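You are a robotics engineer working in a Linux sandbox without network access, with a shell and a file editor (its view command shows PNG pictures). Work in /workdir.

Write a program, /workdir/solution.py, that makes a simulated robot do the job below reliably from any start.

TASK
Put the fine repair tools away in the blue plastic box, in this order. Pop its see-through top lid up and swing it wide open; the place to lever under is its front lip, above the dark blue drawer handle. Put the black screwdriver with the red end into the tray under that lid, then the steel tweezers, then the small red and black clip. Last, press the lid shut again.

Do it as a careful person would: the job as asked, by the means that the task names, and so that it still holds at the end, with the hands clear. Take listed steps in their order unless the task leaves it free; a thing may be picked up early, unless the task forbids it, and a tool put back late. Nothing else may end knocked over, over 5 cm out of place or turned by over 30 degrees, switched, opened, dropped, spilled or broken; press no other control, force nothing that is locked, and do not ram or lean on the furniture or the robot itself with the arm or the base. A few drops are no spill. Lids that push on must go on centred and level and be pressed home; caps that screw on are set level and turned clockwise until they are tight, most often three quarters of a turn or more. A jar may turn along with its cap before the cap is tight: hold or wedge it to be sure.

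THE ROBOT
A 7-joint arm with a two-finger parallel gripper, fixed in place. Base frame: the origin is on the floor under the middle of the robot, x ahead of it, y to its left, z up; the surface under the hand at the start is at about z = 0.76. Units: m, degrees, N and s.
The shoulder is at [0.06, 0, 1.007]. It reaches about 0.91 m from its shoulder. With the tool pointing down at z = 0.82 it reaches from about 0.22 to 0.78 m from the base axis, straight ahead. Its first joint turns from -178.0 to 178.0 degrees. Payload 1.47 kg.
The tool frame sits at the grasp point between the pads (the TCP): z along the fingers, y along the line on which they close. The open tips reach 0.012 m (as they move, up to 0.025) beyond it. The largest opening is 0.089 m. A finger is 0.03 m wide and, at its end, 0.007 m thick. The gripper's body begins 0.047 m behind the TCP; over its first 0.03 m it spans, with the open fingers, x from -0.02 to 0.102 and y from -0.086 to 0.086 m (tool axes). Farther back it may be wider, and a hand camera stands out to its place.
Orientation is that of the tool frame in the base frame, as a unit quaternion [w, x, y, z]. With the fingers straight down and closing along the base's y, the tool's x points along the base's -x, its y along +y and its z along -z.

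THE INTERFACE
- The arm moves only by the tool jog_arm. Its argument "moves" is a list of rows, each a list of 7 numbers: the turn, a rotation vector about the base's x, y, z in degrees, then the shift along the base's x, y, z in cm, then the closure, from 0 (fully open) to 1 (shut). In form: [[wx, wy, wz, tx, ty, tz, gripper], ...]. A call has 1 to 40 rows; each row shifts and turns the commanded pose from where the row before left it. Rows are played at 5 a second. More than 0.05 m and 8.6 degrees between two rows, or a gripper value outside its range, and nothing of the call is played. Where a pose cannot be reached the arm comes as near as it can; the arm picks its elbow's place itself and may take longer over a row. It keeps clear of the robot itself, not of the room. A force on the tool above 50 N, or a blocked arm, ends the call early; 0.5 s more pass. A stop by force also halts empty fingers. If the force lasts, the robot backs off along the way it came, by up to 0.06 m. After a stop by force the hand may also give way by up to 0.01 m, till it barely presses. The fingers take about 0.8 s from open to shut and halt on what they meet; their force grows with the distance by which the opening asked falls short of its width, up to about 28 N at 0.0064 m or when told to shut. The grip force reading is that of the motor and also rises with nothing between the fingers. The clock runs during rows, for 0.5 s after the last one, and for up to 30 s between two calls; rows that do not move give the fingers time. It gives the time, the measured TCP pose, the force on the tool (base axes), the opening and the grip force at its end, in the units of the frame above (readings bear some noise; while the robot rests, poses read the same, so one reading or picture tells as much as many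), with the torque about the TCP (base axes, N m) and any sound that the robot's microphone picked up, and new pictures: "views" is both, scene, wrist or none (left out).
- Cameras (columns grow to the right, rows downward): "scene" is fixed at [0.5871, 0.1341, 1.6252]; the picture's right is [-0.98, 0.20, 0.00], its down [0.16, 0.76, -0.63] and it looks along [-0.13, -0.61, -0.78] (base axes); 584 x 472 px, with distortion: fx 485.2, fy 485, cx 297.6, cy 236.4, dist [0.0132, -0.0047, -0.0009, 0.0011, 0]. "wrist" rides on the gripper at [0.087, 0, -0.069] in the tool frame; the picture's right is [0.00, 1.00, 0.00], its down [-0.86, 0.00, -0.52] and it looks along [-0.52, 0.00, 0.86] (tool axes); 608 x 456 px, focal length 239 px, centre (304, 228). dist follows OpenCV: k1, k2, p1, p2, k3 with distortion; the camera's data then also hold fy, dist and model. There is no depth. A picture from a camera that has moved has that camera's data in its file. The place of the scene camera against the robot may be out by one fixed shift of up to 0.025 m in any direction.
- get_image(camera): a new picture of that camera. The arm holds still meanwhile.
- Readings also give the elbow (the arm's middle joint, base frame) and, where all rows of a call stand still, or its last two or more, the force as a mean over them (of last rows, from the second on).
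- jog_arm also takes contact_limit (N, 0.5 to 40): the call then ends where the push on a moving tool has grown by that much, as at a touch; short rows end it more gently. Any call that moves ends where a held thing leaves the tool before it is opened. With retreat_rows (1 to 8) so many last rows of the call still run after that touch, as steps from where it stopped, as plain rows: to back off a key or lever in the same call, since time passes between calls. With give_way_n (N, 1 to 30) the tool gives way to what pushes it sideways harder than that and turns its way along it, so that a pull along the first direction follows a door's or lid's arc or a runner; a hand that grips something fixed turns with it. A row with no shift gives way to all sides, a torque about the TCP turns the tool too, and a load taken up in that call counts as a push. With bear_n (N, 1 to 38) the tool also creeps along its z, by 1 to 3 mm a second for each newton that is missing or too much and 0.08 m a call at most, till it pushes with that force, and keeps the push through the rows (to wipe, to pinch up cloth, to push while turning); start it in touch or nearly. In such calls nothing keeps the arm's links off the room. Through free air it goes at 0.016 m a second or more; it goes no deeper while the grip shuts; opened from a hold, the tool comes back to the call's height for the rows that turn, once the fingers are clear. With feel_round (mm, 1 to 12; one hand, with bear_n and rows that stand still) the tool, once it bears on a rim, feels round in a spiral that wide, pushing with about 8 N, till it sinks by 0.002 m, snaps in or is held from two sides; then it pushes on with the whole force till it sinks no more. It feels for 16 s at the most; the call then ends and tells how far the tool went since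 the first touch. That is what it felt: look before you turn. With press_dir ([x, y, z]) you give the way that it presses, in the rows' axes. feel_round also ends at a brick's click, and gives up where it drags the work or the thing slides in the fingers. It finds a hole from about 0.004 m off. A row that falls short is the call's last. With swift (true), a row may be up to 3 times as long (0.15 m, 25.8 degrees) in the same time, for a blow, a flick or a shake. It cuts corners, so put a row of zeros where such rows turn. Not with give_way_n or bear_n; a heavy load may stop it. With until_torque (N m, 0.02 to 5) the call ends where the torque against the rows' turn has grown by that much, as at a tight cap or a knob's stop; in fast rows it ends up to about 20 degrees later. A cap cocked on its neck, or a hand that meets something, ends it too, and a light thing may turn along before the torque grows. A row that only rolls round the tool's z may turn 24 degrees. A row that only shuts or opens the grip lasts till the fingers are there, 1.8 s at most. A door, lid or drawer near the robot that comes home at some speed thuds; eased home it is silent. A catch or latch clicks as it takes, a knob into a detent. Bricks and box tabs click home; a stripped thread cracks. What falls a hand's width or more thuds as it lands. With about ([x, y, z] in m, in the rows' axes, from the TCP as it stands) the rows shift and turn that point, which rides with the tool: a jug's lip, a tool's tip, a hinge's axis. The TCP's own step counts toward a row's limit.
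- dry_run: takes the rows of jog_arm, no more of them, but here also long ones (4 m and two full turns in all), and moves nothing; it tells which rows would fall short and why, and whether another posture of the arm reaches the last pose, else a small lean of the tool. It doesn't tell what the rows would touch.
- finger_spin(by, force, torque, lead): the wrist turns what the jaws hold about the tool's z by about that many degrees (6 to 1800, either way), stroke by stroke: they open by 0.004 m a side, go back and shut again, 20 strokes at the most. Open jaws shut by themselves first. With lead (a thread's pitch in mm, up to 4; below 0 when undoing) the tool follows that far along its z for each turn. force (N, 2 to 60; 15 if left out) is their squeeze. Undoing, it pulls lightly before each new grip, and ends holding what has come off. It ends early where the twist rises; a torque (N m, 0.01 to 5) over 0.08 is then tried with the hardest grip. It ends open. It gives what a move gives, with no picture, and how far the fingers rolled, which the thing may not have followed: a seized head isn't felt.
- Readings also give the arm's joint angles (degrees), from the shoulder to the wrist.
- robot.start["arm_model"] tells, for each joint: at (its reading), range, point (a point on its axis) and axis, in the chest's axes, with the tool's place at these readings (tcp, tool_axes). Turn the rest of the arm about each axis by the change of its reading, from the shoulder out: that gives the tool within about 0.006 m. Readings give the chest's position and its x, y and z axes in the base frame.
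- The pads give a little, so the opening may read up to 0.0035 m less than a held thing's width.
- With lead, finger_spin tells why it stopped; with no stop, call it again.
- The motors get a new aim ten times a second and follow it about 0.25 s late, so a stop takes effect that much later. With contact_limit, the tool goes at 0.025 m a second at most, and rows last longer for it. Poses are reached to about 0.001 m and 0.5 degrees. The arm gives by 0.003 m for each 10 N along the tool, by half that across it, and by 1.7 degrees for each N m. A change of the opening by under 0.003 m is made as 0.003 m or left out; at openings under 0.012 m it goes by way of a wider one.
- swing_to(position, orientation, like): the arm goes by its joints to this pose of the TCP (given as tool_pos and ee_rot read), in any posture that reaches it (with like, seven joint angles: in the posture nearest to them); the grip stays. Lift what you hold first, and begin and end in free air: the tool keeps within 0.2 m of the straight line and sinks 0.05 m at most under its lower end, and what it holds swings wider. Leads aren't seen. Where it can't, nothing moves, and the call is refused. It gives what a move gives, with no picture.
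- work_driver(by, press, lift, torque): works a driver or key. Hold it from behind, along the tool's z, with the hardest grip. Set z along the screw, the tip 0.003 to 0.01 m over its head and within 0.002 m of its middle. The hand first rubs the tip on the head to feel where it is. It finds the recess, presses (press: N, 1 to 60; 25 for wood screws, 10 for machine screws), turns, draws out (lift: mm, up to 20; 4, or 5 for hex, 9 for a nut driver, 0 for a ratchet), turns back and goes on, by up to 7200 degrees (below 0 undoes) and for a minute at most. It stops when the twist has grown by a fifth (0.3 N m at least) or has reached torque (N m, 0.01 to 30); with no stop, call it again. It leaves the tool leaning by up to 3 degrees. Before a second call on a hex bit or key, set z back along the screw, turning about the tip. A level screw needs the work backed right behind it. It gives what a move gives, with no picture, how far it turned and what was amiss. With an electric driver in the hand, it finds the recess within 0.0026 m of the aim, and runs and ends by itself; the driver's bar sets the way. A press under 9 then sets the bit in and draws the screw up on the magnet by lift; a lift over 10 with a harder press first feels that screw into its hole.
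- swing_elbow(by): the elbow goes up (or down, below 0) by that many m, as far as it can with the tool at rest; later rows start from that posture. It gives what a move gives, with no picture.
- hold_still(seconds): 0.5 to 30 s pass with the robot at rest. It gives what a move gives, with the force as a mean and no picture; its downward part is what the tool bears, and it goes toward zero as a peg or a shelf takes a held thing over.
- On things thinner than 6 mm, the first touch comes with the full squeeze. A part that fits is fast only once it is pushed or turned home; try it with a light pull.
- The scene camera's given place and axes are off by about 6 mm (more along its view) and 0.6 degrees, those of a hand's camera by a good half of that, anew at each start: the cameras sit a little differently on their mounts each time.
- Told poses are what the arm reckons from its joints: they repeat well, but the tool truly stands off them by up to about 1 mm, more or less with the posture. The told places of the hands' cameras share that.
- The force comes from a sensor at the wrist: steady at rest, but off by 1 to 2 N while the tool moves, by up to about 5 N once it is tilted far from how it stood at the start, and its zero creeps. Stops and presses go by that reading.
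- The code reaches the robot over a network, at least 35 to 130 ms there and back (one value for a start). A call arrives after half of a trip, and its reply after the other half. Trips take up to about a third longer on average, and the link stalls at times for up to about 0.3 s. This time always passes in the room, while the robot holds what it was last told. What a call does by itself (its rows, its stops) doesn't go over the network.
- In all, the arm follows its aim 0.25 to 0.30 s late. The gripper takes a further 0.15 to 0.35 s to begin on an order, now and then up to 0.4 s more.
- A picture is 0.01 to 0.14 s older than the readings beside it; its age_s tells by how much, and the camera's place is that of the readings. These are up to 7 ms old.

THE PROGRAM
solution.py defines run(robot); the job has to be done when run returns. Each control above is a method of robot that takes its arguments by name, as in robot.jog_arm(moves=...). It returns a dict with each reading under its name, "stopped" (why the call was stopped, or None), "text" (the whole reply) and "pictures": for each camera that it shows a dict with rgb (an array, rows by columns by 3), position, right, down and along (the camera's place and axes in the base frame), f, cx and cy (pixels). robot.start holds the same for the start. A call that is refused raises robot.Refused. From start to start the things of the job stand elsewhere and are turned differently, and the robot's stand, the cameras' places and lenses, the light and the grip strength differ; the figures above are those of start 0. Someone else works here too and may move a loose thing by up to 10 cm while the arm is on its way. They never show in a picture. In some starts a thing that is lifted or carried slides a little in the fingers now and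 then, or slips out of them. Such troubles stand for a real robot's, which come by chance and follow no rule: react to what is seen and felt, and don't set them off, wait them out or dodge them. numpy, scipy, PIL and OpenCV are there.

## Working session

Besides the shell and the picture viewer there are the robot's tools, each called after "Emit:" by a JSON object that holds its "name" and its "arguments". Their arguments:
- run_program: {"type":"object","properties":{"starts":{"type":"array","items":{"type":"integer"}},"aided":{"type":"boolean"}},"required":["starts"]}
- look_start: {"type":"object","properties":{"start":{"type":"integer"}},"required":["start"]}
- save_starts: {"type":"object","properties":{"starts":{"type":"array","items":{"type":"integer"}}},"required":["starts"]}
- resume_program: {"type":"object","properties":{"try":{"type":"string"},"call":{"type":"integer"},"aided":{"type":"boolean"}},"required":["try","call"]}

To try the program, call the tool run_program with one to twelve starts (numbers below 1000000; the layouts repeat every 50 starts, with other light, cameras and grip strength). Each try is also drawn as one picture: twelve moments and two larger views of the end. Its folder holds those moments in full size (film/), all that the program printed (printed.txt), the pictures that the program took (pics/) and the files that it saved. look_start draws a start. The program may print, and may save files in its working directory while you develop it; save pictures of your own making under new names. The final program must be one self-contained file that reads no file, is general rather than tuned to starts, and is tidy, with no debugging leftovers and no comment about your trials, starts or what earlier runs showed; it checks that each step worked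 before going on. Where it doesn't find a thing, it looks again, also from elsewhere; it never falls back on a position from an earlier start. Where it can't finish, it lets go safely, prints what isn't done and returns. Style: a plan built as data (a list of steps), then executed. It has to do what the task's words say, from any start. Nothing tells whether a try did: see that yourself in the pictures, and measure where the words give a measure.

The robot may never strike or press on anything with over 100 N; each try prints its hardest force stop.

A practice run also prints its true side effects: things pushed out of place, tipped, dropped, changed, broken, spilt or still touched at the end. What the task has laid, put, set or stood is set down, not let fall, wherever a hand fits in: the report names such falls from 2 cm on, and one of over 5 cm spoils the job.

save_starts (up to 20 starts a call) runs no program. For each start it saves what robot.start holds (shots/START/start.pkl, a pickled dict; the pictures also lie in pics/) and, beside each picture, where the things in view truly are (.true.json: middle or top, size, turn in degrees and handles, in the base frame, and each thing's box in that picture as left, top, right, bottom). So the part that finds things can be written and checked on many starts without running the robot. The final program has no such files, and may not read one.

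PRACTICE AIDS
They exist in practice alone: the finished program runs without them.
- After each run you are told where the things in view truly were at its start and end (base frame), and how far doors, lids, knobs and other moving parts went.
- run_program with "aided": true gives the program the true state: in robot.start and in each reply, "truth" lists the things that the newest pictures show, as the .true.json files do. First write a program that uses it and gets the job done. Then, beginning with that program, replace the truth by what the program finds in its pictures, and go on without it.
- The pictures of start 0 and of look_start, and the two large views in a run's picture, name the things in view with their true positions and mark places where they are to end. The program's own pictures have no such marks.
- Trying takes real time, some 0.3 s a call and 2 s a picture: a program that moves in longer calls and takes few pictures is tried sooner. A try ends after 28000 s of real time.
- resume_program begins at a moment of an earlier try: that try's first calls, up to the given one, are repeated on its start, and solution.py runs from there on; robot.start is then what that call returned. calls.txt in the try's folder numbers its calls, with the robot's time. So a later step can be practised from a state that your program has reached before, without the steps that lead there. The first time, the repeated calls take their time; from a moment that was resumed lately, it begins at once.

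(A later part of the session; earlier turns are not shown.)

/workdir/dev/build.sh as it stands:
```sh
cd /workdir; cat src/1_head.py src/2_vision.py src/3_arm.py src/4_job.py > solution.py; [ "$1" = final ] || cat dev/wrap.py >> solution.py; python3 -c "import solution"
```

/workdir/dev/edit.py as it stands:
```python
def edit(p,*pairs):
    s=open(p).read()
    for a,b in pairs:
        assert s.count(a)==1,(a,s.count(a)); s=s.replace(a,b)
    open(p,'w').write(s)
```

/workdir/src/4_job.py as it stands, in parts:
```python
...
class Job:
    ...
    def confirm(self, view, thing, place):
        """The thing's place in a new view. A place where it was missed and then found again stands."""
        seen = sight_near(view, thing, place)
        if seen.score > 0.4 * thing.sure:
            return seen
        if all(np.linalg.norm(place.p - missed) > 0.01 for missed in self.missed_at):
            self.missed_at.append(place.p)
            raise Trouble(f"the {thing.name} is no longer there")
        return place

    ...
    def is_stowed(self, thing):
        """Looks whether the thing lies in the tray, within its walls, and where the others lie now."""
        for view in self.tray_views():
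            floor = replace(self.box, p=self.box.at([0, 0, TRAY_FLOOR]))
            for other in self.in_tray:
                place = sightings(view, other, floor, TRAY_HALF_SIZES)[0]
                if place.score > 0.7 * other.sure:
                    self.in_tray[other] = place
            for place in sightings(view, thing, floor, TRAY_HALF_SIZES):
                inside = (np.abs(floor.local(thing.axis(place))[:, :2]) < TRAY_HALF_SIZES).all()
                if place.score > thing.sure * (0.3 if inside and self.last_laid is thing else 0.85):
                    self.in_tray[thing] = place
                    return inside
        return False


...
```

```bash
cd /workdir && ls runs/018_start166 && grep -v '^$' runs/018_start166/printed.txt | cut -c1-260 | tail -60; head -5 runs/018_start166/calls.txt
```

```text
calls.txt
film
film.png
log.pkl
pics
printed.txt
solution.py
 164.5 touch  -> -0.0002 <[0.5139, -0.3862, 0.8308] h0 pitch0 side0 spare0.121> F[0.1, -0.7, 0.8] w0.01 j[110, -36, -143, 93, -24, 59, 154] stopped in row 7:  
 175.4 raised_lid  -> 88.0000 0.5707613 
 175.4 look_at_box  -> None [0.5242 -0.4210 0.760 y1 s0.65] lid 88.0 true 90.4 [0.524, -0.42, 0.804]
   TOP <[0.4522, -0.4001, 0.9274] h156 pitch-25 side-0 spare0.240> F[-0.3, -0.2, 0.1] w0.0888 j[92, -4, -140, 125, 15, 30, -36]  
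   TOP screwdriver [0.5243 -0.3858 0.829 y1 s0.69] [0.5741 -0.3647 0.829 y-153 s0.01] true [0.526, -0.385, 0.834] 0.0 tilt 0
   TOP tweezers [0.5245 -0.3930 0.829 y-173 s0.15] [0.5966 -0.4296 0.829 y88 s0.14] true [0.456, -0.211, 0.76] 137.0 tilt 2
   TOP clip [0.4434 -0.4907 0.829 y1 s0.00] [0.4434 -0.4907 0.829 y1 s0.00] true [0.273, -0.501, 0.765] -40.0 tilt 0
       sightings screwdriver [0.5249 -0.3853 0.829 y-0 s0.55] [0.5459 -0.3722 0.829 y-106 s0.01] true [0.526, -0.385, 0.834] 0.0 tilt 0
 208.8 look_closer tweezers -> [0.4549 -0.2111 0.760 y137 s0.42] guess [0.4567 -0.2121 0.760 y138 s0.65] true [0.456, -0.211, 0.76] 137.0 tilt 2
       near tweezers [0.4552 -0.2115 0.760 y137 s0.44] true [0.456, -0.211, 0.76] 137.0 tilt 2
       near tweezers [0.4556 -0.2118 0.760 y137 s0.49] true [0.456, -0.211, 0.76] 137.0 tilt 2
 219.9 feel  -> True <[0.4614, -0.2171, 0.7603] h137 pitch0 side0 spare0.267> F[0.1, -0.8, 0.2] w0.0292 j[109, -21, -138, 130, -24, 36, 32] stopped in row 10: 
 219.9 touch  -> 0.0003 <[0.4614, -0.2171, 0.7603] h137 pitch0 side0 spare0.267> F[0.1, -0.8, 0.2] w0.0292 j[109, -21, -138, 130, -24, 36, 32] stopped in row 10: 
       near tweezers [0.4556 -0.2118 0.761 y137 s0.50] true [0.456, -0.211, 0.76] 137.0 tilt 2
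 223.2 pick tweezers -> None <[0.4614, -0.2171, 0.7606] h137 pitch0 side0 spare0.267> w0.0096
 223.2 lay_pose tweezers -> <[0.5163, -0.4161, 0.829] h1 pitch0 side0 spare0.100> 
       near tweezers [0.5243 -0.4181 0.870 y1 s0.22] true [0.524, -0.418, 0.87] 1.0 tilt 2
 232.8 check_load tweezers -> None load [0.5244 -0.4177 0.870 y0 s0.00] true [0.524, -0.418, 0.87] 1.0 tilt 2
 232.8 lay_pose tweezers -> <[0.5153, -0.4161, 0.829] h1 pitch0 side0 spare0.100> 
 235.9 feel  -> False <[0.5154, -0.4165, 0.835] h1 pitch0 side-0 spare0.099> F[0.0, -0.7, 0.1] w0.0096 j[119, -37, -155, 87, -17, 60, 147]  
 237.9 feel  -> True <[0.5158, -0.4165, 0.8305] h1 pitch0 side-0 spare0.100> F[0.1, -0.2, 0.2] w0.0096 j[119, -37, -155, 87, -17, 59, 147] stopped in row 7:  
 237.9 touch  -> -0.0005 <[0.5158, -0.4165, 0.8305] h1 pitch0 side-0 spare0.100> F[0.1, -0.2, 0.2] w0.0096 j[119, -37, -155, 87, -17, 59, 147] stopped in row 7:  
 248.8 raised_lid  -> 88.0000 0.5740907 
 248.8 look_at_box  -> None [0.5244 -0.4208 0.760 y0 s0.65] lid 88.0 true 90.4 [0.524, -0.42, 0.804]
   TOP <[0.4547, -0.4003, 0.927] h155 pitch-25 side-0 spare0.239> F[-0.2, -0.4, 0.1] w0.0888 j[96, -4, -143, 125, 15, 30, -35]  
   TOP screwdriver [0.5246 -0.3861 0.829 y0 s0.69] [0.4480 -0.4284 0.829 y-122 s0.06] true [0.526, -0.385, 0.834] 0.0 tilt 0
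   TOP tweezers [0.5234 -0.4171 0.829 y0 s0.75] [0.5019 -0.4153 0.829 y6 s0.18] true [0.524, -0.416, 0.83] 1.0 tilt 2
   TOP clip [0.4434 -0.4903 0.829 y0 s0.00] [0.4434 -0.4903 0.829 y0 s0.00] true [0.273, -0.501, 0.765] -40.0 tilt 0
       sightings screwdriver [0.5247 -0.3856 0.829 y-0 s0.49] [0.4978 -0.3628 0.829 y-110 s0.01] true [0.526, -0.385, 0.834] 0.0 tilt 0
       sightings tweezers [0.5223 -0.4187 0.829 y-2 s0.63] [0.5241 -0.3877 0.829 y0 s0.18] true [0.524, -0.416, 0.83] 1.0 tilt 2
 275.1 look_closer clip -> [0.2740 -0.5011 0.760 y-49 s0.59] guess [0.2722 -0.5029 0.760 y-34 s0.60] true [0.273, -0.501, 0.765] -40.0 tilt 0
       near clip [0.2744 -0.5015 0.760 y-45 s0.63] true [0.273, -0.501, 0.765] -40.0 tilt 0
       near clip [0.2737 -0.5015 0.760 y-41 s0.43] true [0.273, -0.501, 0.765] -40.0 tilt 0
 286.0 feel  -> True <[0.2744, -0.5014, 0.7603] h-45 pitch-0 side0 spare0.179> F[-0.3, 0.0, 0.4] w0.0296 j[92, -31, -157, 110, -17, 43, 170] stopped in row 11: 
 286.0 touch  -> 0.0003 <[0.2744, -0.5014, 0.7603] h-45 pitch-0 side0 spare0.179> F[-0.3, 0.0, 0.4] w0.0296 j[92, -31, -157, 110, -17, 43, 170] stopped in row 11: 
       near clip [0.2733 -0.5012 0.761 y-41 s0.43] true [0.273, -0.501, 0.765] -40.0 tilt 0
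 289.4 pick clip -> None <[0.2745, -0.5015, 0.7606] h-45 pitch-0 side0 spare0.179> w0.012
 289.4 lay_pose clip -> <[0.4857, -0.4461, 0.829] h0 pitch-0 side0 spare0.100> 
       near clip [0.4646 -0.4504 0.872 y0 s0.00] true [0.484, -0.447, 0.876] 0.0 tilt 0
 296.6 check_load clip -> None load [0.4845 -0.4472 0.872 y0 s0.00] true [0.484, -0.447, 0.876] 0.0 tilt 0
 296.6 lay_pose clip -> <[0.4857, -0.4461, 0.829] h0 pitch-0 side0 spare0.100> 
 299.6 feel  -> False <[0.4853, -0.4461, 0.8346] h1 pitch0 side0 spare0.100> F[0.0, -0.6, 0.4] w0.012 j[107, -40, -144, 86, -25, 62, 147]  
 301.6 feel  -> True <[0.4855, -0.4467, 0.8306] h1 pitch-0 side-0 spare0.100> F[-0.4, -0.3, 0.9] w0.012 j[107, -40, -144, 87, -25, 61, 148] stopped in row 7:  
 301.6 touch  -> -0.0004 <[0.4855, -0.4467, 0.8306] h1 pitch-0 side-0 spare0.100> F[-0.4, -0.3, 0.9] w0.012 j[107, -40, -144, 87, -25, 61, 148] stopped in row 7:  
 312.8 raised_lid  -> 88.0000 0.5655724 
 312.8 look_at_box  -> None [0.5244 -0.4208 0.760 y1 s0.64] lid 88.0 true 90.4 [0.524, -0.42, 0.804]
   TOP <[0.4546, -0.4007, 0.9278] h156 pitch-25 side-0 spare0.238> F[-0.1, -0.2, -0.1] w0.0888 j[96, -4, -144, 124, 15, 30, -36]  
   TOP screwdriver [0.5246 -0.3861 0.829 y1 s0.69] [0.4519 -0.4118 0.829 y135 s0.06] true [0.526, -0.385, 0.834] 0.0 tilt 0
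   TOP tweezers [0.5219 -0.4171 0.829 y1 s0.77] [0.5014 -0.4154 0.829 y5 s0.18] true [0.524, -0.416, 0.83] 1.0 tilt 2
   TOP clip [0.4836 -0.4468 0.829 y-3 s0.51] [0.4436 -0.4905 0.829 y1 s0.00] true [0.484, -0.447, 0.835] 1.0 tilt 0
       sightings screwdriver [0.5262 -0.3850 0.829 y-0 s0.53] [0.4489 -0.4195 0.829 y146 s0.07] true [0.526, -0.385, 0.834] 0.0 tilt 0
       sightings tweezers [0.5248 -0.4188 0.829 y-2 s0.64] [0.5240 -0.3877 0.829 y-0 s0.17] true [0.524, -0.416, 0.83] 1.0 tilt 2
       sightings clip [0.4826 -0.4451 0.829 y-11 s0.66] [0.4436 -0.4905 0.829 y1 s0.00] true [0.484, -0.447, 0.835] 1.0 tilt 0
 334.3 feel  -> False <[0.6897, -0.3944, 0.9954] h156 pitch-30 side0 spare0.076> F[-0.3, -0.4, 0.5] w0.0 j[124, -34, -149, 79, -18, 42, 1]  
 347.7 feel  -> False <[0.4753, -0.4279, 0.9011] h156 pitch-25 side-0 spare0.212> F[-0.3, -0.5, -0.1] w0.0 j[97, -14, -144, 119, 4, 27, -28]  
 353.0 feel  -> True <[0.4719, -0.4282, 0.8846] h156 pitch-25 side0 spare0.219> F[-0.7, -0.5, 0.9] w0.0 j[97, -16, -144, 120, 3, 24, -28] stopped in row 24: click
 366.6 raised_lid  -> 52.0000 0.006930165 
 366.6 look_at_box  -> None [0.5240 -0.4214 0.760 y0 s0.44] lid 0.0 true -0.0 [0.524, -0.42, 0.804]
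All three tools are in the tray and the lid is shut.
cpu 80 clock 366.6
1 6.2 s swing_to
2 7.9 s jog_arm
3 8.8 s jog_arm
4 11.5 s jog_arm
5 12.3 s jog_arm
```

```bash
cd /workdir && grep -v '^$' runs/018_start166/printed.txt | cut -c1-230 | head -34; grep -n 'swing' runs/018_start166/calls.txt; python3 - <<'E'
import glob,re
for f in sorted(glob.glob('runs/01[4-8]*/printed.txt')):
    J=[eval(m) for m in re.findall(r' j(\[[^\]]*\])',open(f).read())]
    print(f.split('/')[1], max(abs(j[2]) for j in J), end=' | ')
E
```

```text
  25.3 find_mount_error  -> [ 0.0004321   0.00493827 -0.00209877] 1.4284 
  34.5 raised_lid  -> 64.0000 0.01413209 
  34.5 look_at_box  -> None [0.5244 -0.4208 0.760 y0 s0.43] lid 0.0 true -0.0 [0.525, -0.42, 0.804]
  47.2 feel  -> True <[0.4581, -0.4208, 0.8751] h90 pitch0 side-80 spare0.271> F[-0.6, -0.3, -0.3] w0.0888 j[56, -46, -118, 124, 82, 38, -62] stopped in row 12: 
  47.2 touch  -> 0.0005 <[0.4581, -0.4208, 0.8751] h90 pitch0 side-80 spare0.271> F[-0.6, -0.3, -0.3] w0.0888 j[56, -46, -118, 124, 82, 38, -62] stopped in row 12: 
  50.4 feel  -> False <[0.4595, -0.4208, 0.9113] h90 pitch-0 side-80 spare0.276> F[-0.2, -1.0, -0.6] w0.0888 j[53, -41, -114, 126, 82, 39, -57]  
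  60.4 feel  -> False <[0.5823, -0.4206, 1.0294] h90 pitch0 side-55 spare0.175> F[0.0, -0.6, -0.3] w0.0888 j[82, -22, -123, 106, 46, 30, 7]  
  70.0 raised_lid  -> 69.0000 0.36887425 
  70.0 look_at_box  -> None [0.5242 -0.4210 0.760 y0 s0.65] lid 69.0 true 68.3 [0.524, -0.42, 0.804]
  88.1 feel  -> False <[0.6386, -0.4187, 0.9623] h90 pitch0 side-85 spare0.187> F[-0.2, -0.6, -0.3] w0.0 j[98, -37, -140, 104, 106, 43, -58]  
 101.2 raised_lid  -> 88.0000 0.5778886 
 101.2 look_at_box  -> None [0.5244 -0.4208 0.760 y0 s0.65] lid 88.0 true 90.4 [0.524, -0.42, 0.804]
 133.7 look_closer screwdriver -> [0.7354 -0.1055 0.760 y55 s0.68] guess [0.7381 -0.1042 0.760 y56 s0.55] true [0.737, -0.105, 0.767] 55.0 tilt 0
       near screwdriver [0.7364 -0.1049 0.760 y55 s0.69] true [0.737, -0.105, 0.767] 55.0 tilt 0
       near screwdriver [0.7364 -0.1049 0.760 y55 s0.65] true [0.737, -0.105, 0.767] 55.0 tilt 0
 143.8 feel  -> True <[0.7291, -0.1146, 0.7633] h55 pitch-0 side0 spare0.044> F[0.0, -0.9, 1.1] w0.0288 j[148, -61, -140, 64, -37, 67, 132] stopped in row 6:  
 145.1 feel  -> True <[0.729, -0.1146, 0.7633] h55 pitch-0 side0 spare0.044> F[-0.3, -0.8, 0.9] w0.0288 j[148, -61, -140, 64, -37, 67, 132] stopped in row 4:  
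 146.3 feel  -> True <[0.7292, -0.1146, 0.7633] h55 pitch-0 side0 spare0.045> F[-0.1, -0.5, 0.8] w0.0288 j[148, -61, -140, 64, -38, 67, 132] stopped in row 3:  
 146.3 touch  -> 0.0033 <[0.7292, -0.1146, 0.7633] h55 pitch-0 side0 spare0.045> F[-0.1, -0.5, 0.8] w0.0288 j[148, -61, -140, 64, -38, 67, 132] stopped in row 3:  
       near screwdriver [0.7358 -0.1058 0.763 y55 s0.66] true [0.737, -0.105, 0.767] 55.0 tilt 0
 150.0 pick screwdriver -> None <[0.7293, -0.1143, 0.7634] h55 pitch-0 side0 spare0.045> w0.01
 150.0 lay_pose screwdriver -> <[0.5134, -0.3859, 0.829] h0 pitch-0 side0 spare0.121> 
       near screwdriver [0.5251 -0.3872 0.871 y1 s0.55] true [0.527, -0.386, 0.874] 1.0 tilt 0
 159.4 check_load screwdriver -> None load [0.5248 -0.3863 0.870 y0 s0.00] true [0.527, -0.386, 0.874] 1.0 tilt 0
 159.4 lay_pose screwdriver -> <[0.5139, -0.3859, 0.829] h0 pitch-0 side0 spare0.121> 
 162.5 feel  -> False <[0.5142, -0.386, 0.8355] h0 pitch0 side0 spare0.120> F[0.0, -0.8, -0.3] w0.01 j[110, -36, -143, 93, -24, 59, 154]  
 164.5 feel  -> True <[0.5139, -0.3862, 0.8308] h0 pitch0 side0 spare0.121> F[0.1, -0.7, 0.8] w0.01 j[110, -36, -143, 93, -24, 59, 154] stopped in row 7:  
 164.5 touch  -> -0.0002 <[0.5139, -0.3862, 0.8308] h0 pitch0 side0 spare0.121> F[0.1, -0.7, 0.8] w0.01 j[110, -36, -143, 93, -24, 59, 154] stopped in row 7:  
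 175.4 raised_lid  -> 88.0000 0.5707613 
 175.4 look_at_box  -> None [0.5242 -0.4210 0.760 y1 s0.65] lid 88.0 true 90.4 [0.524, -0.42, 0.804]
   TOP <[0.4522, -0.4001, 0.9274] h156 pitch-25 side-0 spare0.240> F[-0.3, -0.2, 0.1] w0.0888 j[92, -4, -140, 125, 15, 30, -36]  
   TOP screwdriver [0.5243 -0.3858 0.829 y1 s0.69] [0.5741 -0.3647 0.829 y-153 s0.01] true [0.526, -0.385, 0.834] 0.0 tilt 0
   TOP tweezers [0.5245 -0.3930 0.829 y-173 s0.15] [0.5966 -0.4296 0.829 y88 s0.14] true [0.456, -0.211, 0.76] 137.0 tilt 2
   TOP clip [0.4434 -0.4907 0.829 y1 s0.00] [0.4434 -0.4907 0.829 y1 s0.00] true [0.273, -0.501, 0.765] -40.0 tilt 0
1:1 6.2 s swing_to
25:25 69.2 s swing_elbow
33:33 98.1 s swing_elbow
58:58 172.3 s swing_elbow
83:83 245.7 s swing_elbow
108:108 309.9 s swing_elbow
121:121 363.5 s swing_elbow
014_start100 33 | 014_start101 50 | 014_start102 91 | 014_start103 54 | 014_start105 45 | 014_start110 43 | 014_start112 134 | 014_start116 156 | 014_start117 53 | 014_start121 40 | 015_start123 30 | 015_start124 69 | 015_start127 74 | 015_start130 34 | 015_start131 37 | 015_start132 65 | 015_start133 61 | 015_start134 40 | 015_start135 36 | 015_start136 77 | 016_start106 58 | 016_start114 49 | 016_start119 35 | 016_start123 130 | 016_start137 51 | 016_start151 54 | 016_start173 34 | 016_start177 63 | 016_start184 44 | 016_start223 134 | 017_start119 39 | 017_start169 45 | 017_start173 134 | 017_start219 32 | 018_start150 26 | 018_start164 37 | 018_start166 157 | 018_start219 38 | 
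```

View /workdir/runs/018_start166/film.png

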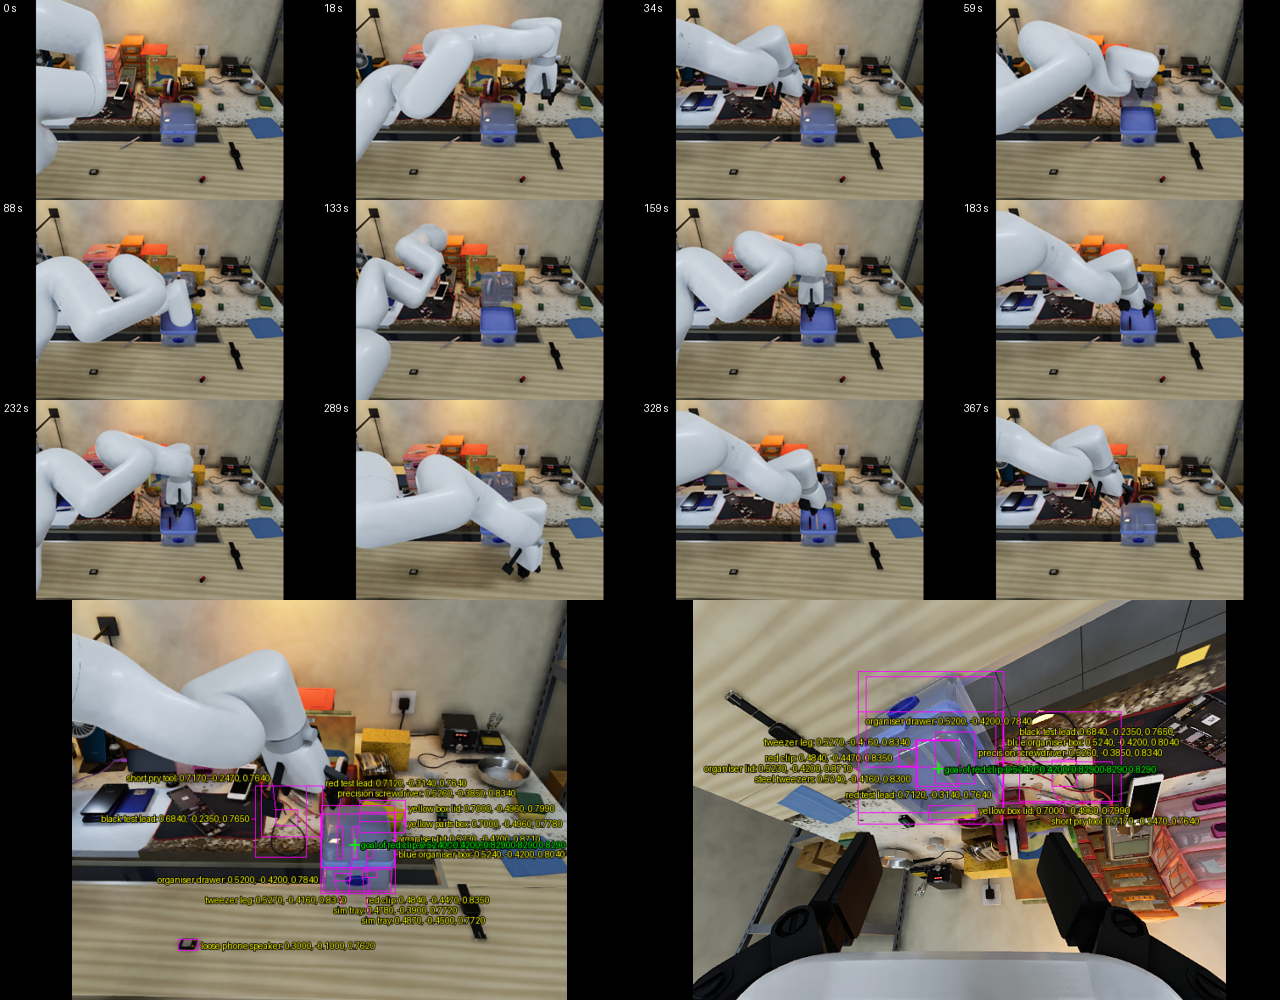

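```bash
cd /workdir && python3 - <<'E'
exec(open('dev/edit.py').read())
edit('src/4_job.py',("(0.3 if inside and self.last_laid is thing else 0.85)","(0.5 if inside and self.last_laid is thing else 0.85)"))
E
sh dev/build.sh final && wc -l solution.py && awk '{ if (length($0)>115) print FILENAME": "FNR": "length($0) }' solution.py; python3 -m pyflakes solution.py 2>&1 | head; grep -n -i 'truth\|open(\|pickle\|start [0-9]' solution.py; python3 - <<'E'
import ast,re
src=open('/workdir/solution.py').read(); t=ast.parse(src)
names=set()
for n in ast.walk(t):
    if isinstance(n,(ast.FunctionDef,ast.ClassDef)): names.add(n.name)
    if isinstance(n,ast.Name) and isinstance(n.ctx,ast.Store): names.add(n.id)
    if isinstance(n,ast.Attribute) and isinstance(n.ctx,ast.Store): names.add(n.attr)
print([n for n in names if len(re.findall(r'\b'+n+r'\b',src))<2])
E
```

```text
1092 solution.py
python3.13: No module named pyflakes
833:    def lid_is_wide_open(self):
['run']
```

Emit:
{"name": "run_program", "arguments": {"starts": [204,207,208,209,211,213,215,218,220,222], "aided": false}}

```text
start 204: the program ran to its end; ended at 331 s after 118 calls; force stops 0; side effects: none; picture: runs/019_start204/film.png
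truly, at the start (base frame, m): organiser lid middle [0.524, -0.47, 0.871], turned to -0.0 degrees (shut 0.0, open 95.0); precision screwdriver middle [0.737, -0.155, 0.767], turned 55.0 degrees; red clip middle [0.243, -0.086, 0.765], turned 90.0 degrees
truly, at the end (base frame, m): organiser lid middle [0.524, -0.47, 0.871], turned to -0.0 degrees (shut 0.0, open 95.0); precision screwdriver middle [0.529, -0.432, 0.834], turned 1.0 degrees; organiser top tray top [0.526, -0.47, 0.829], turned -92.0 degrees; steel tweezers middle [0.523, -0.463, 0.83], turned -180.0 degrees; red clip middle [0.489, -0.499, 0.835], turned 1.0 degrees; tweezer leg middle [0.52, -0.463, 0.834], turned to -0.0 degrees (shut 0.0, open 4.0); blue organiser box middle [0.526, -0.47, 0.804], turned -90.0 degrees; organiser drawer middle [0.521, -0.47, 0.784], slid to 0.0 (shut 0.0, open 0.117); loose phone speaker middle [0.3, -0.15, 0.762], turned -90.0 degrees; black test lead middle [0.684, -0.285, 0.765]; red test lead middle [0.712, -0.364, 0.764]; yellow box lid middle [0.7, -0.546, 0.799], turned to -0.0 degrees (shut 0.0, open 110.0); short pry tool middle [0.717, -0.297, 0.764], turned -29.0 degrees; yellow parts box middle [0.7, -0.546, 0.778], turned -113.0 degrees; smart watch middle [0.4, -0.7, 0.765], turned -90.0 degrees; inner tail strap middle [0.433, -0.7, 0.761], turned to 0.0 degrees (shut 0.0, open 80.0)
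truly, parts that move: organiser lid turns from 0 (shut) to 95 (open) degrees: -0 at the start, -0 to 91 on the way, -0 at the end; tweezer leg turns from 0 (shut) to 4 (open) degrees: -0 at the start, -0 to 0.2 on the way, -0 at the end; organiser drawer slides from 0 (shut) to 117 (open) mm: 0 at the start, 0 to 0 on the way, 0 at the end; outer buckle strap turns from 0 (shut) to 80 (open) degrees: -0 at the start, -0 to -0 on the way, -0 at the end; inner buckle strap turns from 0 (shut) to 80 (open) degrees: 0 at the start, 0 to 0 on the way, 0 at the end; inner tail strap turns from 0 (shut) to 80 (open) degrees: 0 at the start, 0 to 0 on the way, 0 at the end; outer tail strap turns from 0 (shut) to 80 (open) degrees: -0 at the start, -0 to -0 on the way, -0 at the end; yellow box lid turns from 0 (shut) to 110 (open) degrees: -0 at the start, -0 to -0 on the way, -0 at the end
All three tools are in the tray and the lid is shut.

start 207: the program ran to its end; ended at 407 s after 148 calls; force stops 0; side effects: none; picture: runs/019_start207/film.png
truly, at the start (base frame, m): organiser lid middle [0.574, -0.52, 0.871], turned to -0.0 degrees (shut 0.0, open 95.0); precision screwdriver middle [0.787, -0.205, 0.767], turned 55.0 degrees; organiser top tray top [0.575, -0.52, 0.829], turned -92.0 degrees; steel tweezers middle [0.375, -0.439, 0.76], turned -50.0 degrees; red clip middle [0.495, -0.284, 0.765], turned 98.0 degrees
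truly, at the end (base frame, m): organiser lid middle [0.574, -0.52, 0.871], turned to -0.0 degrees (shut 0.0, open 95.0); precision screwdriver middle [0.577, -0.484, 0.834], turned -1.0 degrees; organiser top tray top [0.575, -0.52, 0.829], turned -92.0 degrees; steel tweezers middle [0.575, -0.515, 0.83], turned 180.0 degrees; red clip middle [0.535, -0.545, 0.835], turned 180.0 degrees; tweezer leg middle [0.572, -0.515, 0.834], turned to -0.0 degrees (shut 0.0, open 4.0); blue organiser box middle [0.575, -0.52, 0.804], turned -90.0 degrees; organiser drawer middle [0.57, -0.52, 0.784], slid to 0.0 (shut 0.0, open 0.117); loose phone speaker middle [0.35, -0.2, 0.762], turned -90.0 degrees; black test lead middle [0.734, -0.335, 0.765]; red test lead middle [0.762, -0.414, 0.764]; yellow box lid middle [0.75, -0.596, 0.799], turned to -0.0 degrees (shut 0.0, open 110.0); short pry tool middle [0.767, -0.347, 0.764], turned -29.0 degrees; yellow parts box middle [0.75, -0.596, 0.778], turned -113.0 degrees; smart watch middle [0.45, -0.75, 0.765], turned -90.0 degrees; inner tail strap middle [0.483, -0.75, 0.761], turned to 0.0 degrees (shut 0.0, open 80.0)
truly, parts that move: organiser lid turns from 0 (shut) to 95 (open) degrees: -0 at the start, -0 to 90 on the way, -0 at the end; tweezer leg turns from 0 (shut) to 4 (open) degrees: -0 at the start, -0 to -0 on the way, -0 at the end; organiser drawer slides from 0 (shut) to 117 (open) mm: 0 at the start, 0 to 0 on the way, 0 at the end; outer buckle strap turns from 0 (shut) to 80 (open) degrees: -0 at the start, -0 to -0 on the way, -0 at the end; inner buckle strap turns from 0 (shut) to 80 (open) degrees: 0 at the start, 0 to 0 on the way, 0 at the end; inner tail strap turns from 0 (shut) to 80 (open)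 degrees: 0 at the start, 0 to 0 on the way, 0 at the end; outer tail strap turns from 0 (shut) to 80 (open) degrees: -0 at the start, -0 to -0 on the way, -0 at the end; yellow box lid turns from 0 (shut) to 110 (open) degrees: -0 at the start, -0 to -0 on the way, -0 at the end
While trying to put the clip into the tray: the clip is no longer there.
All three tools are in the tray and the lid is shut.

start 208: the program ran to its end; ended at 371 s after 142 calls; force stops 0; side effects: none; picture: runs/019_start208/film.png
truly, at the start (base frame, m): organiser lid middle [0.524, -0.52, 0.871], turned to -0.0 degrees (shut 0.0, open 95.0); precision screwdriver middle [0.737, -0.205, 0.767], turned 55.0 degrees; organiser top tray top [0.525, -0.52, 0.829], turned -92.0 degrees; steel tweezers middle [0.234, -0.466, 0.76], turned 6.0 degrees; red clip middle [0.428, -0.298, 0.765], turned 30.0 degrees; tweezer leg middle [0.237, -0.466, 0.764], turned to -0.0 degrees (shut 0.0, open 4.0)
truly, at the end (base frame, m): organiser lid middle [0.524, -0.52, 0.871], turned to -0.0 degrees (shut 0.0, open 95.0); precision screwdriver middle [0.526, -0.484, 0.834], turned 1.0 degrees; organiser top tray top [0.525, -0.52, 0.829], turned -92.0 degrees; steel tweezers middle [0.526, -0.515, 0.83], turned 1.0 degrees; red clip middle [0.484, -0.546, 0.835], turned 1.0 degrees; tweezer leg middle [0.529, -0.515, 0.834], turned to -0.0 degrees (shut 0.0, open 4.0); blue organiser box middle [0.525, -0.52, 0.804], turned -90.0 degrees; organiser drawer middle [0.52, -0.52, 0.784], slid to 0.0 (shut 0.0, open 0.117); loose phone speaker middle [0.3, -0.2, 0.762], turned -90.0 degrees; black test lead middle [0.684, -0.335, 0.765]; red test lead middle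 [0.712, -0.414, 0.764]; yellow box lid middle [0.7, -0.596, 0.799], turned to -0.0 degrees (shut 0.0, open 110.0); short pry tool middle [0.717, -0.347, 0.764], turned -29.0 degrees; yellow parts box middle [0.7, -0.596, 0.778], turned -113.0 degrees; smart watch middle [0.4, -0.75, 0.765], turned -90.0 degrees; inner tail strap middle [0.433, -0.75, 0.761], turned to 0.0 degrees (shut 0.0, open 80.0)
truly, parts that move: organiser lid turns from 0 (shut) to 95 (open) degrees: -0 at the start, -0 to 90.6 on the way, -0 at the end; tweezer leg turns from 0 (shut) to 4 (open) degrees: -0 at the start, -0 to -0 on the way, -0 at the end; organiser drawer slides from 0 (shut) to 117 (open) mm: 0 at the start, 0 to 0 on the way, 0 at the end; outer buckle strap turns from 0 (shut) to 80 (open) degrees: -0 at the start, -0 to -0 on the way, -0 at the end; inner buckle strap turns from 0 (shut) to 80 (open) degrees: 0 at the start, 0 to 0 on the way, 0 at the end; inner tail strap turns from 0 (shut) to 80 (open) degrees: 0 at the start, 0 to 0 on the way, 0 at the end; outer tail strap turns from 0 (shut) to 80 (open) degrees: -0 at the start, -0 to -0 on the way, -0 at the end; yellow box lid turns from 0 (shut) to 110 (open) degrees: -0 at the start, -0 to -0 on the way, -0 at the end
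While trying to put the tweezers into the tray: the tweezers is no longer there.
All three tools are in the tray and the lid is shut.

start 209: the program ran to its end; ended at 314 s after 117 calls; force stops 0; side effects: none; picture: runs/019_start209/film.png
truly, at the start (base frame, m): organiser lid middle [0.524, -0.57, 0.871], turned to -0.0 degrees (shut 0.0, open 95.0); precision screwdriver middle [0.737, -0.255, 0.767], turned 55.0 degrees; organiser top tray top [0.525, -0.57, 0.829], turned -92.0 degrees; steel tweezers middle [0.452, -0.419, 0.76], turned -5.0 degrees; red clip middle [0.303, -0.523, 0.765], turned 23.0 degrees
truly, at the end (base frame, m): organiser lid middle [0.523, -0.57, 0.871], turned to -0.0 degrees (shut 0.0, open 95.0); precision screwdriver middle [0.527, -0.533, 0.834], turned 0.0 degrees; organiser top tray top [0.524, -0.57, 0.829], turned -92.0 degrees; steel tweezers middle [0.521, -0.566, 0.83], turned 1.0 degrees; red clip middle [0.482, -0.6, 0.835], turned 1.0 degrees; tweezer leg middle [0.524, -0.566, 0.834], turned to -0.0 degrees (shut 0.0, open 4.0); sim tray middle [0.478, -0.54, 0.772], turned -117.0 degrees; blue organiser box middle [0.524, -0.57, 0.804], turned -90.0 degrees; organiser drawer middle [0.52, -0.57, 0.784], slid to 0.0 (shut 0.0, open 0.117); loose phone speaker middle [0.3, -0.25, 0.762], turned -90.0 degrees; black test lead middle [0.684, -0.385, 0.765]; red test lead middle [0.712, -0.464, 0.764]; yellow box lid middle [0.7, -0.646, 0.799], turned to -0.0 degrees (shut 0.0, open 110.0); short pry tool middle [0.717, -0.397, 0.764], turned -29.0 degrees; yellow parts box middle [0.7, -0.646, 0.778], turned -113.0 degrees; smart watch middle [0.4, -0.8, 0.765], turned -90.0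 degrees
truly, parts that move: organiser lid turns from 0 (shut) to 95 (open) degrees: -0 at the start, -0 to 90.1 on the way, -0 at the end; tweezer leg turns from 0 (shut) to 4 (open) degrees: -0 at the start, -0 to -0 on the way, -0 at the end; organiser drawer slides from 0 (shut) to 117 (open) mm: 0 at the start, 0 to 0 on the way, 0 at the end; outer buckle strap turns from 0 (shut) to 80 (open) degrees: -0 at the start, -0 to -0 on the way, -0 at the end; inner buckle strap turns from 0 (shut) to 80 (open) degrees: 0 at the start, 0 to 0 on the way, 0 at the end; inner tail strap turns from 0 (shut) to 80 (open) degrees: 0 at the start, 0 to 0 on the way, 0 at the end; outer tail strap turns from 0 (shut) to 80 (open) degrees: -0 at the start, -0 to -0 on the way, -0 at the end; yellow box lid turns from 0 (shut) to 110 (open) degrees: -0 at the start, -0 to -0 on the way, -0 at the end
All three tools are in the tray and the lid is shut.

start 211: the program ran to its end; ended at 319 s after 118 calls; force stops 0; side effects: none; picture: runs/019_start211/film.png
truly, at the start (base frame, m): organiser lid middle [0.524, -0.52, 0.871], turned to -0.0 degrees (shut 0.0, open 95.0); precision screwdriver middle [0.737, -0.205, 0.767], turned 55.0 degrees; organiser top tray top [0.525, -0.52, 0.829], turned -92.0 degrees; steel tweezers middle [0.321, -0.124, 0.76], turned 162.0 degrees; red clip middle [0.334, -0.358, 0.765], turned -66.0 degrees
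truly, at the end (base frame, m): organiser lid middle [0.523, -0.521, 0.871], turned to -0.0 degrees (shut 0.0, open 95.0); precision screwdriver middle [0.526, -0.487, 0.834], turned 1.0 degrees; organiser top tray top [0.524, -0.521, 0.829], turned -92.0 degrees; steel tweezers middle [0.527, -0.517, 0.83], turned 0.0 degrees; red clip middle [0.484, -0.554, 0.835], turned -180.0 degrees; tweezer leg middle [0.529, -0.517, 0.834], turned to -0.0 degrees (shut 0.0, open 4.0); sim tray middle [0.478, -0.49, 0.772], turned -117.0 degrees; blue organiser box middle [0.524, -0.521, 0.804], turned -90.0 degrees; organiser drawer middle [0.52, -0.521, 0.784], slid to 0.0 (shut 0.0, open 0.117); loose phone speaker middle [0.3, -0.2, 0.762], turned -90.0 degrees; black test lead middle [0.684, -0.335, 0.765]; red test lead middle [0.712, -0.414, 0.764]; yellow box lid middle [0.7, -0.596, 0.799], turned to -0.0 degrees (shut 0.0, open 110.0); short pry tool middle [0.717, -0.347, 0.764], turned -29.0 degrees; yellow parts box middle [0.7, -0.596, 0.778], turned -113.0 degrees; smart watch middle [0.4, -0.75, 0.765], turned -90.0 degrees
truly, parts that move: organiser lid turns from 0 (shut) to 95 (open) degrees: -0 at the start, -0 to 90.4 on the way, -0 at the end; tweezer leg turns from 0 (shut) to 4 (open) degrees: -0 at the start, -0 to 0.1 on the way, -0 at the end; organiser drawer slides from 0 (shut) to 117 (open) mm: 0 at the start, 0 to 0 on the way, 0 at the end; outer buckle strap turns from 0 (shut) to 80 (open) degrees: -0 at the start, -0 to -0 on the way, -0 at the end; inner buckle strap turns from 0 (shut) to 80 (open) degrees: 0 at the start, 0 to 0 on the way, 0 at the end; inner tail strap turns from 0 (shut) to 80 (open) degrees: 0 at the start, 0 to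 0 on the way, 0 at the end; outer tail strap turns from 0 (shut) to 80 (open) degrees: -0 at the start, -0 to -0 on the way, -0 at the end; yellow box lid turns from 0 (shut) to 110 (open) degrees: -0 at the start, -0 to -0 on the way, -0 at the end
All three tools are in the tray and the lid is shut.

start 213: the program ran to its end; ended at 331 s after 119 calls; force stops 0; side effects: none; picture: runs/019_start213/film.png
truly, at the start (base frame, m): organiser lid middle [0.524, -0.52, 0.871], turned to -0.0 degrees (shut 0.0, open 95.0); precision screwdriver middle [0.737, -0.205, 0.767], turned 55.0 degrees; organiser top tray top [0.525, -0.52, 0.829], turned -92.0 degrees; steel tweezers middle [0.395, -0.218, 0.76], turned -102.0 degrees; red clip middle [0.353, -0.38, 0.765], turned 6.0 degrees
truly, at the end (base frame, m): organiser lid middle [0.524, -0.52, 0.871], turned to -0.0 degrees (shut 0.0, open 95.0); precision screwdriver middle [0.527, -0.487, 0.834], turned 0.0 degrees; organiser top tray top [0.525, -0.52, 0.829], turned -92.0 degrees; steel tweezers middle [0.524, -0.518, 0.83], turned -1.0 degrees; red clip middle [0.482, -0.552, 0.835], turned -1.0 degrees; tweezer leg middle [0.527, -0.518, 0.834], turned to -0.0 degrees (shut 0.0, open 4.0); sim tray middle [0.479, -0.489, 0.772], turned -117.0 degrees; blue organiser box middle [0.525, -0.52, 0.804], turned -90.0 degrees; organiser drawer middle [0.52, -0.52, 0.784], slid to 0.0 (shut 0.0, open 0.117); sim tray middle [0.487, -0.55, 0.772], turned -76.0 degrees; loose phone speaker middle [0.3, -0.2, 0.762], turned -90.0 degrees; black test lead middle [0.684, -0.335, 0.765]; red test lead middle [0.712, -0.414, 0.764]; yellow box lid middle [0.7, -0.596, 0.799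], turned to -0.0 degrees (shut 0.0, open 110.0); short pry tool middle [0.717, -0.347, 0.764], turned -29.0 degrees; yellow parts box middle [0.7, -0.596, 0.778], turned -113.0 degrees
truly, parts that move: organiser lid turns from 0 (shut) to 95 (open) degrees: -0 at the start, -0 to 90.4 on the way, -0 at the end; tweezer leg turns from 0 (shut) to 4 (open) degrees: -0 at the start, -0 to 0.2 on the way, -0 at the end; organiser drawer slides from 0 (shut) to 117 (open) mm: 0 at the start, 0 to 0 on the way, 0 at the end; outer buckle strap turns from 0 (shut) to 80 (open) degrees: -0 at the start, -0 to -0 on the way, -0 at the end; inner buckle strap turns from 0 (shut) to 80 (open) degrees: 0 at the start, 0 to 0 on the way, 0 at the end; inner tail strap turns from 0 (shut) to 80 (open) degrees: 0 at the start, 0 to 0 on the way, 0 at the end; outer tail strap turns from 0 (shut) to 80 (open) degrees: -0 at the start, -0 to -0 on the way, -0 at the end; yellow box lid turns from 0 (shut) to 110 (open) degrees: -0 at the start, -0 to -0 on the way, -0 at the end
All three tools are in the tray and the lid is shut.

start 215: the program ran to its end; ended at 408 s after 149 calls; force stops 0; side effects: none; picture: runs/019_start215/film.png
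truly, at the start (base frame, m): organiser lid middle [0.574, -0.52, 0.871], turned to -0.0 degrees (shut 0.0, open 95.0); precision screwdriver middle [0.787, -0.205, 0.767], turned 55.0 degrees; organiser top tray top [0.575, -0.52, 0.829], turned -92.0 degrees; steel tweezers middle [0.548, -0.097, 0.76], turned 127.0 degrees; red clip middle [0.425, -0.31, 0.765], turned 164.0 degrees
truly, at the end (base frame, m): organiser lid middle [0.574, -0.52, 0.871], turned to -0.0 degrees (shut 0.0, open 95.0); precision screwdriver middle [0.581, -0.485, 0.834], turned 0.0 degrees; organiser top tray top [0.575, -0.52, 0.829], turned -92.0 degrees; steel tweezers middle [0.577, -0.516, 0.83], turned 1.0 degrees; red clip middle [0.535, -0.552, 0.835], turned -179.0 degrees; tweezer leg middle [0.58, -0.516, 0.834], turned to -0.0 degrees (shut 0.0, open 4.0); blue organiser box middle [0.575, -0.52, 0.804], turned -90.0 degrees; organiser drawer middle [0.571, -0.52, 0.784], slid to 0.0 (shut 0.0, open 0.117); loose phone speaker middle [0.35, -0.2, 0.762], turned -90.0 degrees; black test lead middle [0.734, -0.335, 0.765]; red test lead middle [0.762, -0.414, 0.764]; yellow box lid middle [0.75, -0.596, 0.799], turned to -0.0 degrees (shut 0.0, open 110.0); short pry tool middle [0.767, -0.347, 0.764], turned -29.0 degrees; yellow parts box middle [0.75, -0.596, 0.778], turned -113.0 degrees; smart watch middle [0.45, -0.75, 0.765], turned -90.0 degrees; inner tail strap middle [0.483, -0.75, 0.761], turned to 0.0 degrees (shut 0.0, open 80.0)
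truly, parts that move: organiser lid turns from 0 (shut) to 95 (open) degrees: -0 at the start, -0 to 91.3 on the way, -0 at the end; tweezer leg turns from 0 (shut) to 4 (open) degrees: -0 at the start, -0 to -0 on the way, -0 at the end; organiser drawer slides from 0 (shut) to 117 (open) mm: 0 at the start, 0 to 0 on the way, 0 at the end; outer buckle strap turns from 0 (shut) to 80 (open) degrees: -0 at the start, -0 to -0 on the way, -0 at the end; inner buckle strap turns from 0 (shut) to 80 (open) degrees: 0 at the start, 0 to 0 on the way, 0 at the end; inner tail strap turns from 0 (shut) to 80 (open) degrees: 0 at the start, 0 to 0 on the way, 0 at the end; outer tail strap turns from 0 (shut) to 80 (open) degrees: -0 at the start, -0 to -0 on the way, -0 at the end; yellow box lid turns from 0 (shut) to 110 (open) degrees: -0 at the start, -0 to -0 on the way, -0 at the end
While trying to put the tweezers into the tray: the tweezers is no longer there.
All three tools are in the tray and the lid is shut.

start 218: the program ran to its end; ended at 322 s after 118 calls; force stops 0; side effects: none; picture: runs/019_start218/film.png
truly, at the start (base frame, m): organiser lid middle [0.524, -0.47, 0.871], turned to -0.0 degrees (shut 0.0, open 95.0); precision screwdriver middle [0.737, -0.155, 0.767], turned 55.0 degrees; organiser top tray top [0.525, -0.47, 0.829], turned -92.0 degrees; steel tweezers middle [0.421, -0.115, 0.76], turned -170.0 degrees; red clip middle [0.385, -0.157, 0.765], turned -63.0 degrees
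truly, at the end (base frame, m): organiser lid middle [0.523, -0.47, 0.871], turned to -0.0 degrees (shut 0.0, open 95.0); precision screwdriver middle [0.526, -0.435, 0.834], turned 0.0 degrees; organiser top tray top [0.525, -0.47, 0.829], turned -92.0 degrees; steel tweezers middle [0.524, -0.464, 0.83], turned 1.0 degrees; red clip middle [0.485, -0.495, 0.835], turned -180.0 degrees; tweezer leg middle [0.527, -0.464, 0.834], turned to -0.0 degrees (shut 0.0, open 4.0); blue organiser box middle [0.525, -0.47, 0.804], turned -90.0 degrees; organiser drawer middle [0.52, -0.47, 0.784], slid to 0.0 (shut 0.0, open 0.117); loose phone speaker middle [0.3, -0.15, 0.762], turned -90.0 degrees; black test lead middle [0.684, -0.285, 0.765]; red test lead middle [0.712, -0.364, 0.764]; yellow box lid middle [0.7, -0.546, 0.799], turned to -0.0 degrees (shut 0.0, open 110.0); short pry tool middle [0.717, -0.297, 0.764], turned -29.0 degrees; yellow parts box middle [0.7, -0.546, 0.778], turned -113.0 degrees; smart watch middle [0.4, -0.7, 0.765], turned -90.0 degrees; inner tail strap middle [0.433, -0.7, 0.761], turned to 0.0 degrees (shut 0.0, open 80.0)
truly, parts that move: organiser lid turns from 0 (shut) to 95 (open) degrees: -0 at the start, -0 to 90.8 on the way, -0 at the end; tweezer leg turns from 0 (shut) to 4 (open) degrees: -0 at the start, -0 to -0 on the way, -0 at the end; organiser drawer slides from 0 (shut) to 117 (open) mm: 0 at the start, 0 to 0 on the way, 0 at the end; outer buckle strap turns from 0 (shut) to 80 (open) degrees: -0 at the start, -0 to -0 on the way, -0 at the end; inner buckle strap turns from 0 (shut) to 80 (open) degrees: 0 at the start, 0 to 0 on the way, 0 at the end; inner tail strap turns from 0 (shut) to 80 (open) degrees: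 0 at the start, 0 to 0 on the way, 0 at the end; outer tail strap turns from 0 (shut) to 80 (open) degrees: -0 at the start, -0 to -0 on the way, -0 at the end; yellow box lid turns from 0 (shut) to 110 (open) degrees: -0 at the start, -0 to -0 on the way, -0 at the end
All three tools are in the tray and the lid is shut.

start 220: the program ran to its end; ended at 336 s after 119 calls; force stops 0; side effects: none; picture: runs/019_start220/film.png
truly, at the start (base frame, m): organiser lid middle [0.524, -0.52, 0.871], turned to -0.0 degrees (shut 0.0, open 95.0); precision screwdriver middle [0.737, -0.205, 0.767], turned 55.0 degrees; organiser top tray top [0.525, -0.52, 0.829], turned -92.0 degrees; steel tweezers middle [0.463, -0.371, 0.76], turned -136.0 degrees; red clip middle [0.208, -0.596, 0.765], turned -158.0 degrees
truly, at the end (base frame, m): organiser lid middle [0.524, -0.52, 0.871], turned to -0.0 degrees (shut 0.0, open 95.0); precision screwdriver middle [0.527, -0.485, 0.834], turned 0.0 degrees; organiser top tray top [0.525, -0.52, 0.829], turned -92.0 degrees; steel tweezers middle [0.524, -0.515, 0.83], turned 0.0 degrees; red clip middle [0.488, -0.547, 0.835], turned -179.0 degrees; tweezer leg middle [0.527, -0.515, 0.834], turned to -0.0 degrees (shut 0.0, open 4.0); sim tray middle [0.479, -0.49, 0.772], turned -117.0 degrees; blue organiser box middle [0.525, -0.52, 0.804], turned -90.0 degrees; organiser drawer middle [0.52, -0.52, 0.784], slid to 0.0 (shut 0.0, open 0.117); loose phone speaker middle [0.3, -0.2, 0.762], turned -90.0 degrees; black test lead middle [0.684, -0.335, 0.765]; red test lead middle [0.712, -0.414, 0.764]; yellow box lid middle [0.7, -0.596, 0.799], turned to -0.0 degrees (shut 0.0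, open 110.0); short pry tool middle [0.717, -0.347, 0.764], turned -29.0 degrees; yellow parts box middle [0.7, -0.596, 0.778], turned -113.0 degrees; smart watch middle [0.4, -0.75, 0.765], turned -90.0 degrees
truly, parts that move: organiser lid turns from 0 (shut) to 95 (open) degrees: -0 at the start, -0 to 90.4 on the way, -0 at the end; tweezer leg turns from 0 (shut) to 4 (open) degrees: -0 at the start, -0 to 0.1 on the way, -0 at the end; organiser drawer slides from 0 (shut) to 117 (open) mm: 0 at the start, 0 to 0 on the way, 0 at the end; outer buckle strap turns from 0 (shut) to 80 (open) degrees: -0 at the start, -0 to -0 on the way, -0 at the end; inner buckle strap turns from 0 (shut) to 80 (open) degrees: 0 at the start, 0 to 0 on the way, 0 at the end; inner tail strap turns from 0 (shut) to 80 (open) degrees: 0 at the start, 0 to 0 on the way, 0 at the end; outer tail strap turns from 0 (shut) to 80 (open) degrees: -0 at the start, -0 to -0 on the way, -0 at the end; yellow box lid turns from 0 (shut) to 110 (open) degrees: -0 at the start, -0 to -0 on the way, -0 at the end
All three tools are in the tray and the lid is shut.

start 222: the program ran to its end; ended at 317 s after 118 calls; force stops 0; side effects: none; picture: runs/019_start222/film.png
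truly, at the start (base frame, m): organiser lid middle [0.524, -0.52, 0.871], turned to -0.0 degrees (shut 0.0, open 95.0); precision screwdriver middle [0.737, -0.205, 0.767], turned 55.0 degrees; organiser top tray top [0.525, -0.52, 0.829], turned -92.0 degrees; red clip middle [0.249, -0.547, 0.765], turned 161.0 degrees
truly, at the end (base frame, m): organiser lid middle [0.524, -0.52, 0.871], turned to -0.0 degrees (shut 0.0, open 95.0); precision screwdriver middle [0.526, -0.485, 0.834], turned 0.0 degrees; organiser top tray top [0.525, -0.52, 0.829], turned -92.0 degrees; steel tweezers middle [0.524, -0.515, 0.83], turned 0.0 degrees; red clip middle [0.483, -0.545, 0.835], turned -179.0 degrees; tweezer leg middle [0.527, -0.515, 0.834], turned to -0.0 degrees (shut 0.0, open 4.0); sim tray middle [0.479, -0.49, 0.772], turned -117.0 degrees; blue organiser box middle [0.525, -0.52, 0.804], turned -90.0 degrees; organiser drawer middle [0.521, -0.52, 0.784], slid to 0.0 (shut 0.0, open 0.117); loose phone speaker middle [0.3, -0.2, 0.762], turned -90.0 degrees; black test lead middle [0.684, -0.335, 0.765]; red test lead middle [0.712, -0.414, 0.764]; yellow box lid middle [0.7, -0.596, 0.799], turned to -0.0 degrees (shut 0.0, open 110.0); short pry tool middle [0.717, -0.347, 0.764], turned -29.0 degrees; yellow parts box middle [0.7, -0.596, 0.778], turned -113.0 degrees; smart watch middle [0.4, -0.75, 0.765], turned -90.0 degrees
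truly, parts that move: organiser lid turns from 0 (shut) to 95 (open) degrees: -0 at the start, -0 to 90.8 on the way, -0 at the end; tweezer leg turns from 0 (shut) to 4 (open) degrees: -0 at the start, -0 to 0.1 on the way, -0 at the end; organiser drawer slides from 0 (shut) to 117 (open) mm: 0 at the start, 0 to 0 on the way, 0 at the end; outer buckle strap turns from 0 (shut) to 80 (open) degrees: -0 at the start, -0 to -0 on the way, -0 at the end; inner buckle strap turns from 0 (shut) to 80 (open) degrees: 0 at the start, 0 to 0 on the way, 0 at the end; inner tail strap turns from 0 (shut) to 80 (open) degrees: 0 at the start, 0 to 0 on the way, 0 at the end; outer tail strap turns from 0 (shut) to 80 (open) degrees: -0 at the start, -0 to -0 on the way, -0 at the end; yellow box lid turns from 0 (shut) to 110 (open) degrees: -0 at the start, -0 to -0 on the way, -0 at the end
All three tools are in the tray and the lid is shut.
```

```bash
cd /workdir && python3 - <<'E'
exec(open('dev/edit.py').read())
edit('src/4_job.py',('f"the {thing.name} is no longer there"','f"a new look no longer shows the {thing.name}"'))
E
sh dev/build.sh final && grep -n 'no longer' solution.py && tail -5 solution.py
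```

```text
938:            raise Trouble(f"a new look no longer shows the {thing.name}")
    for number, step in enumerate(PLAN):
        if not carry_out(job, step):
            print("Not done:", "; ".join(left.words for left in PLAN[number:]) + ".")
            return
    print("All three tools are in the tray and the lid is shut.")
```

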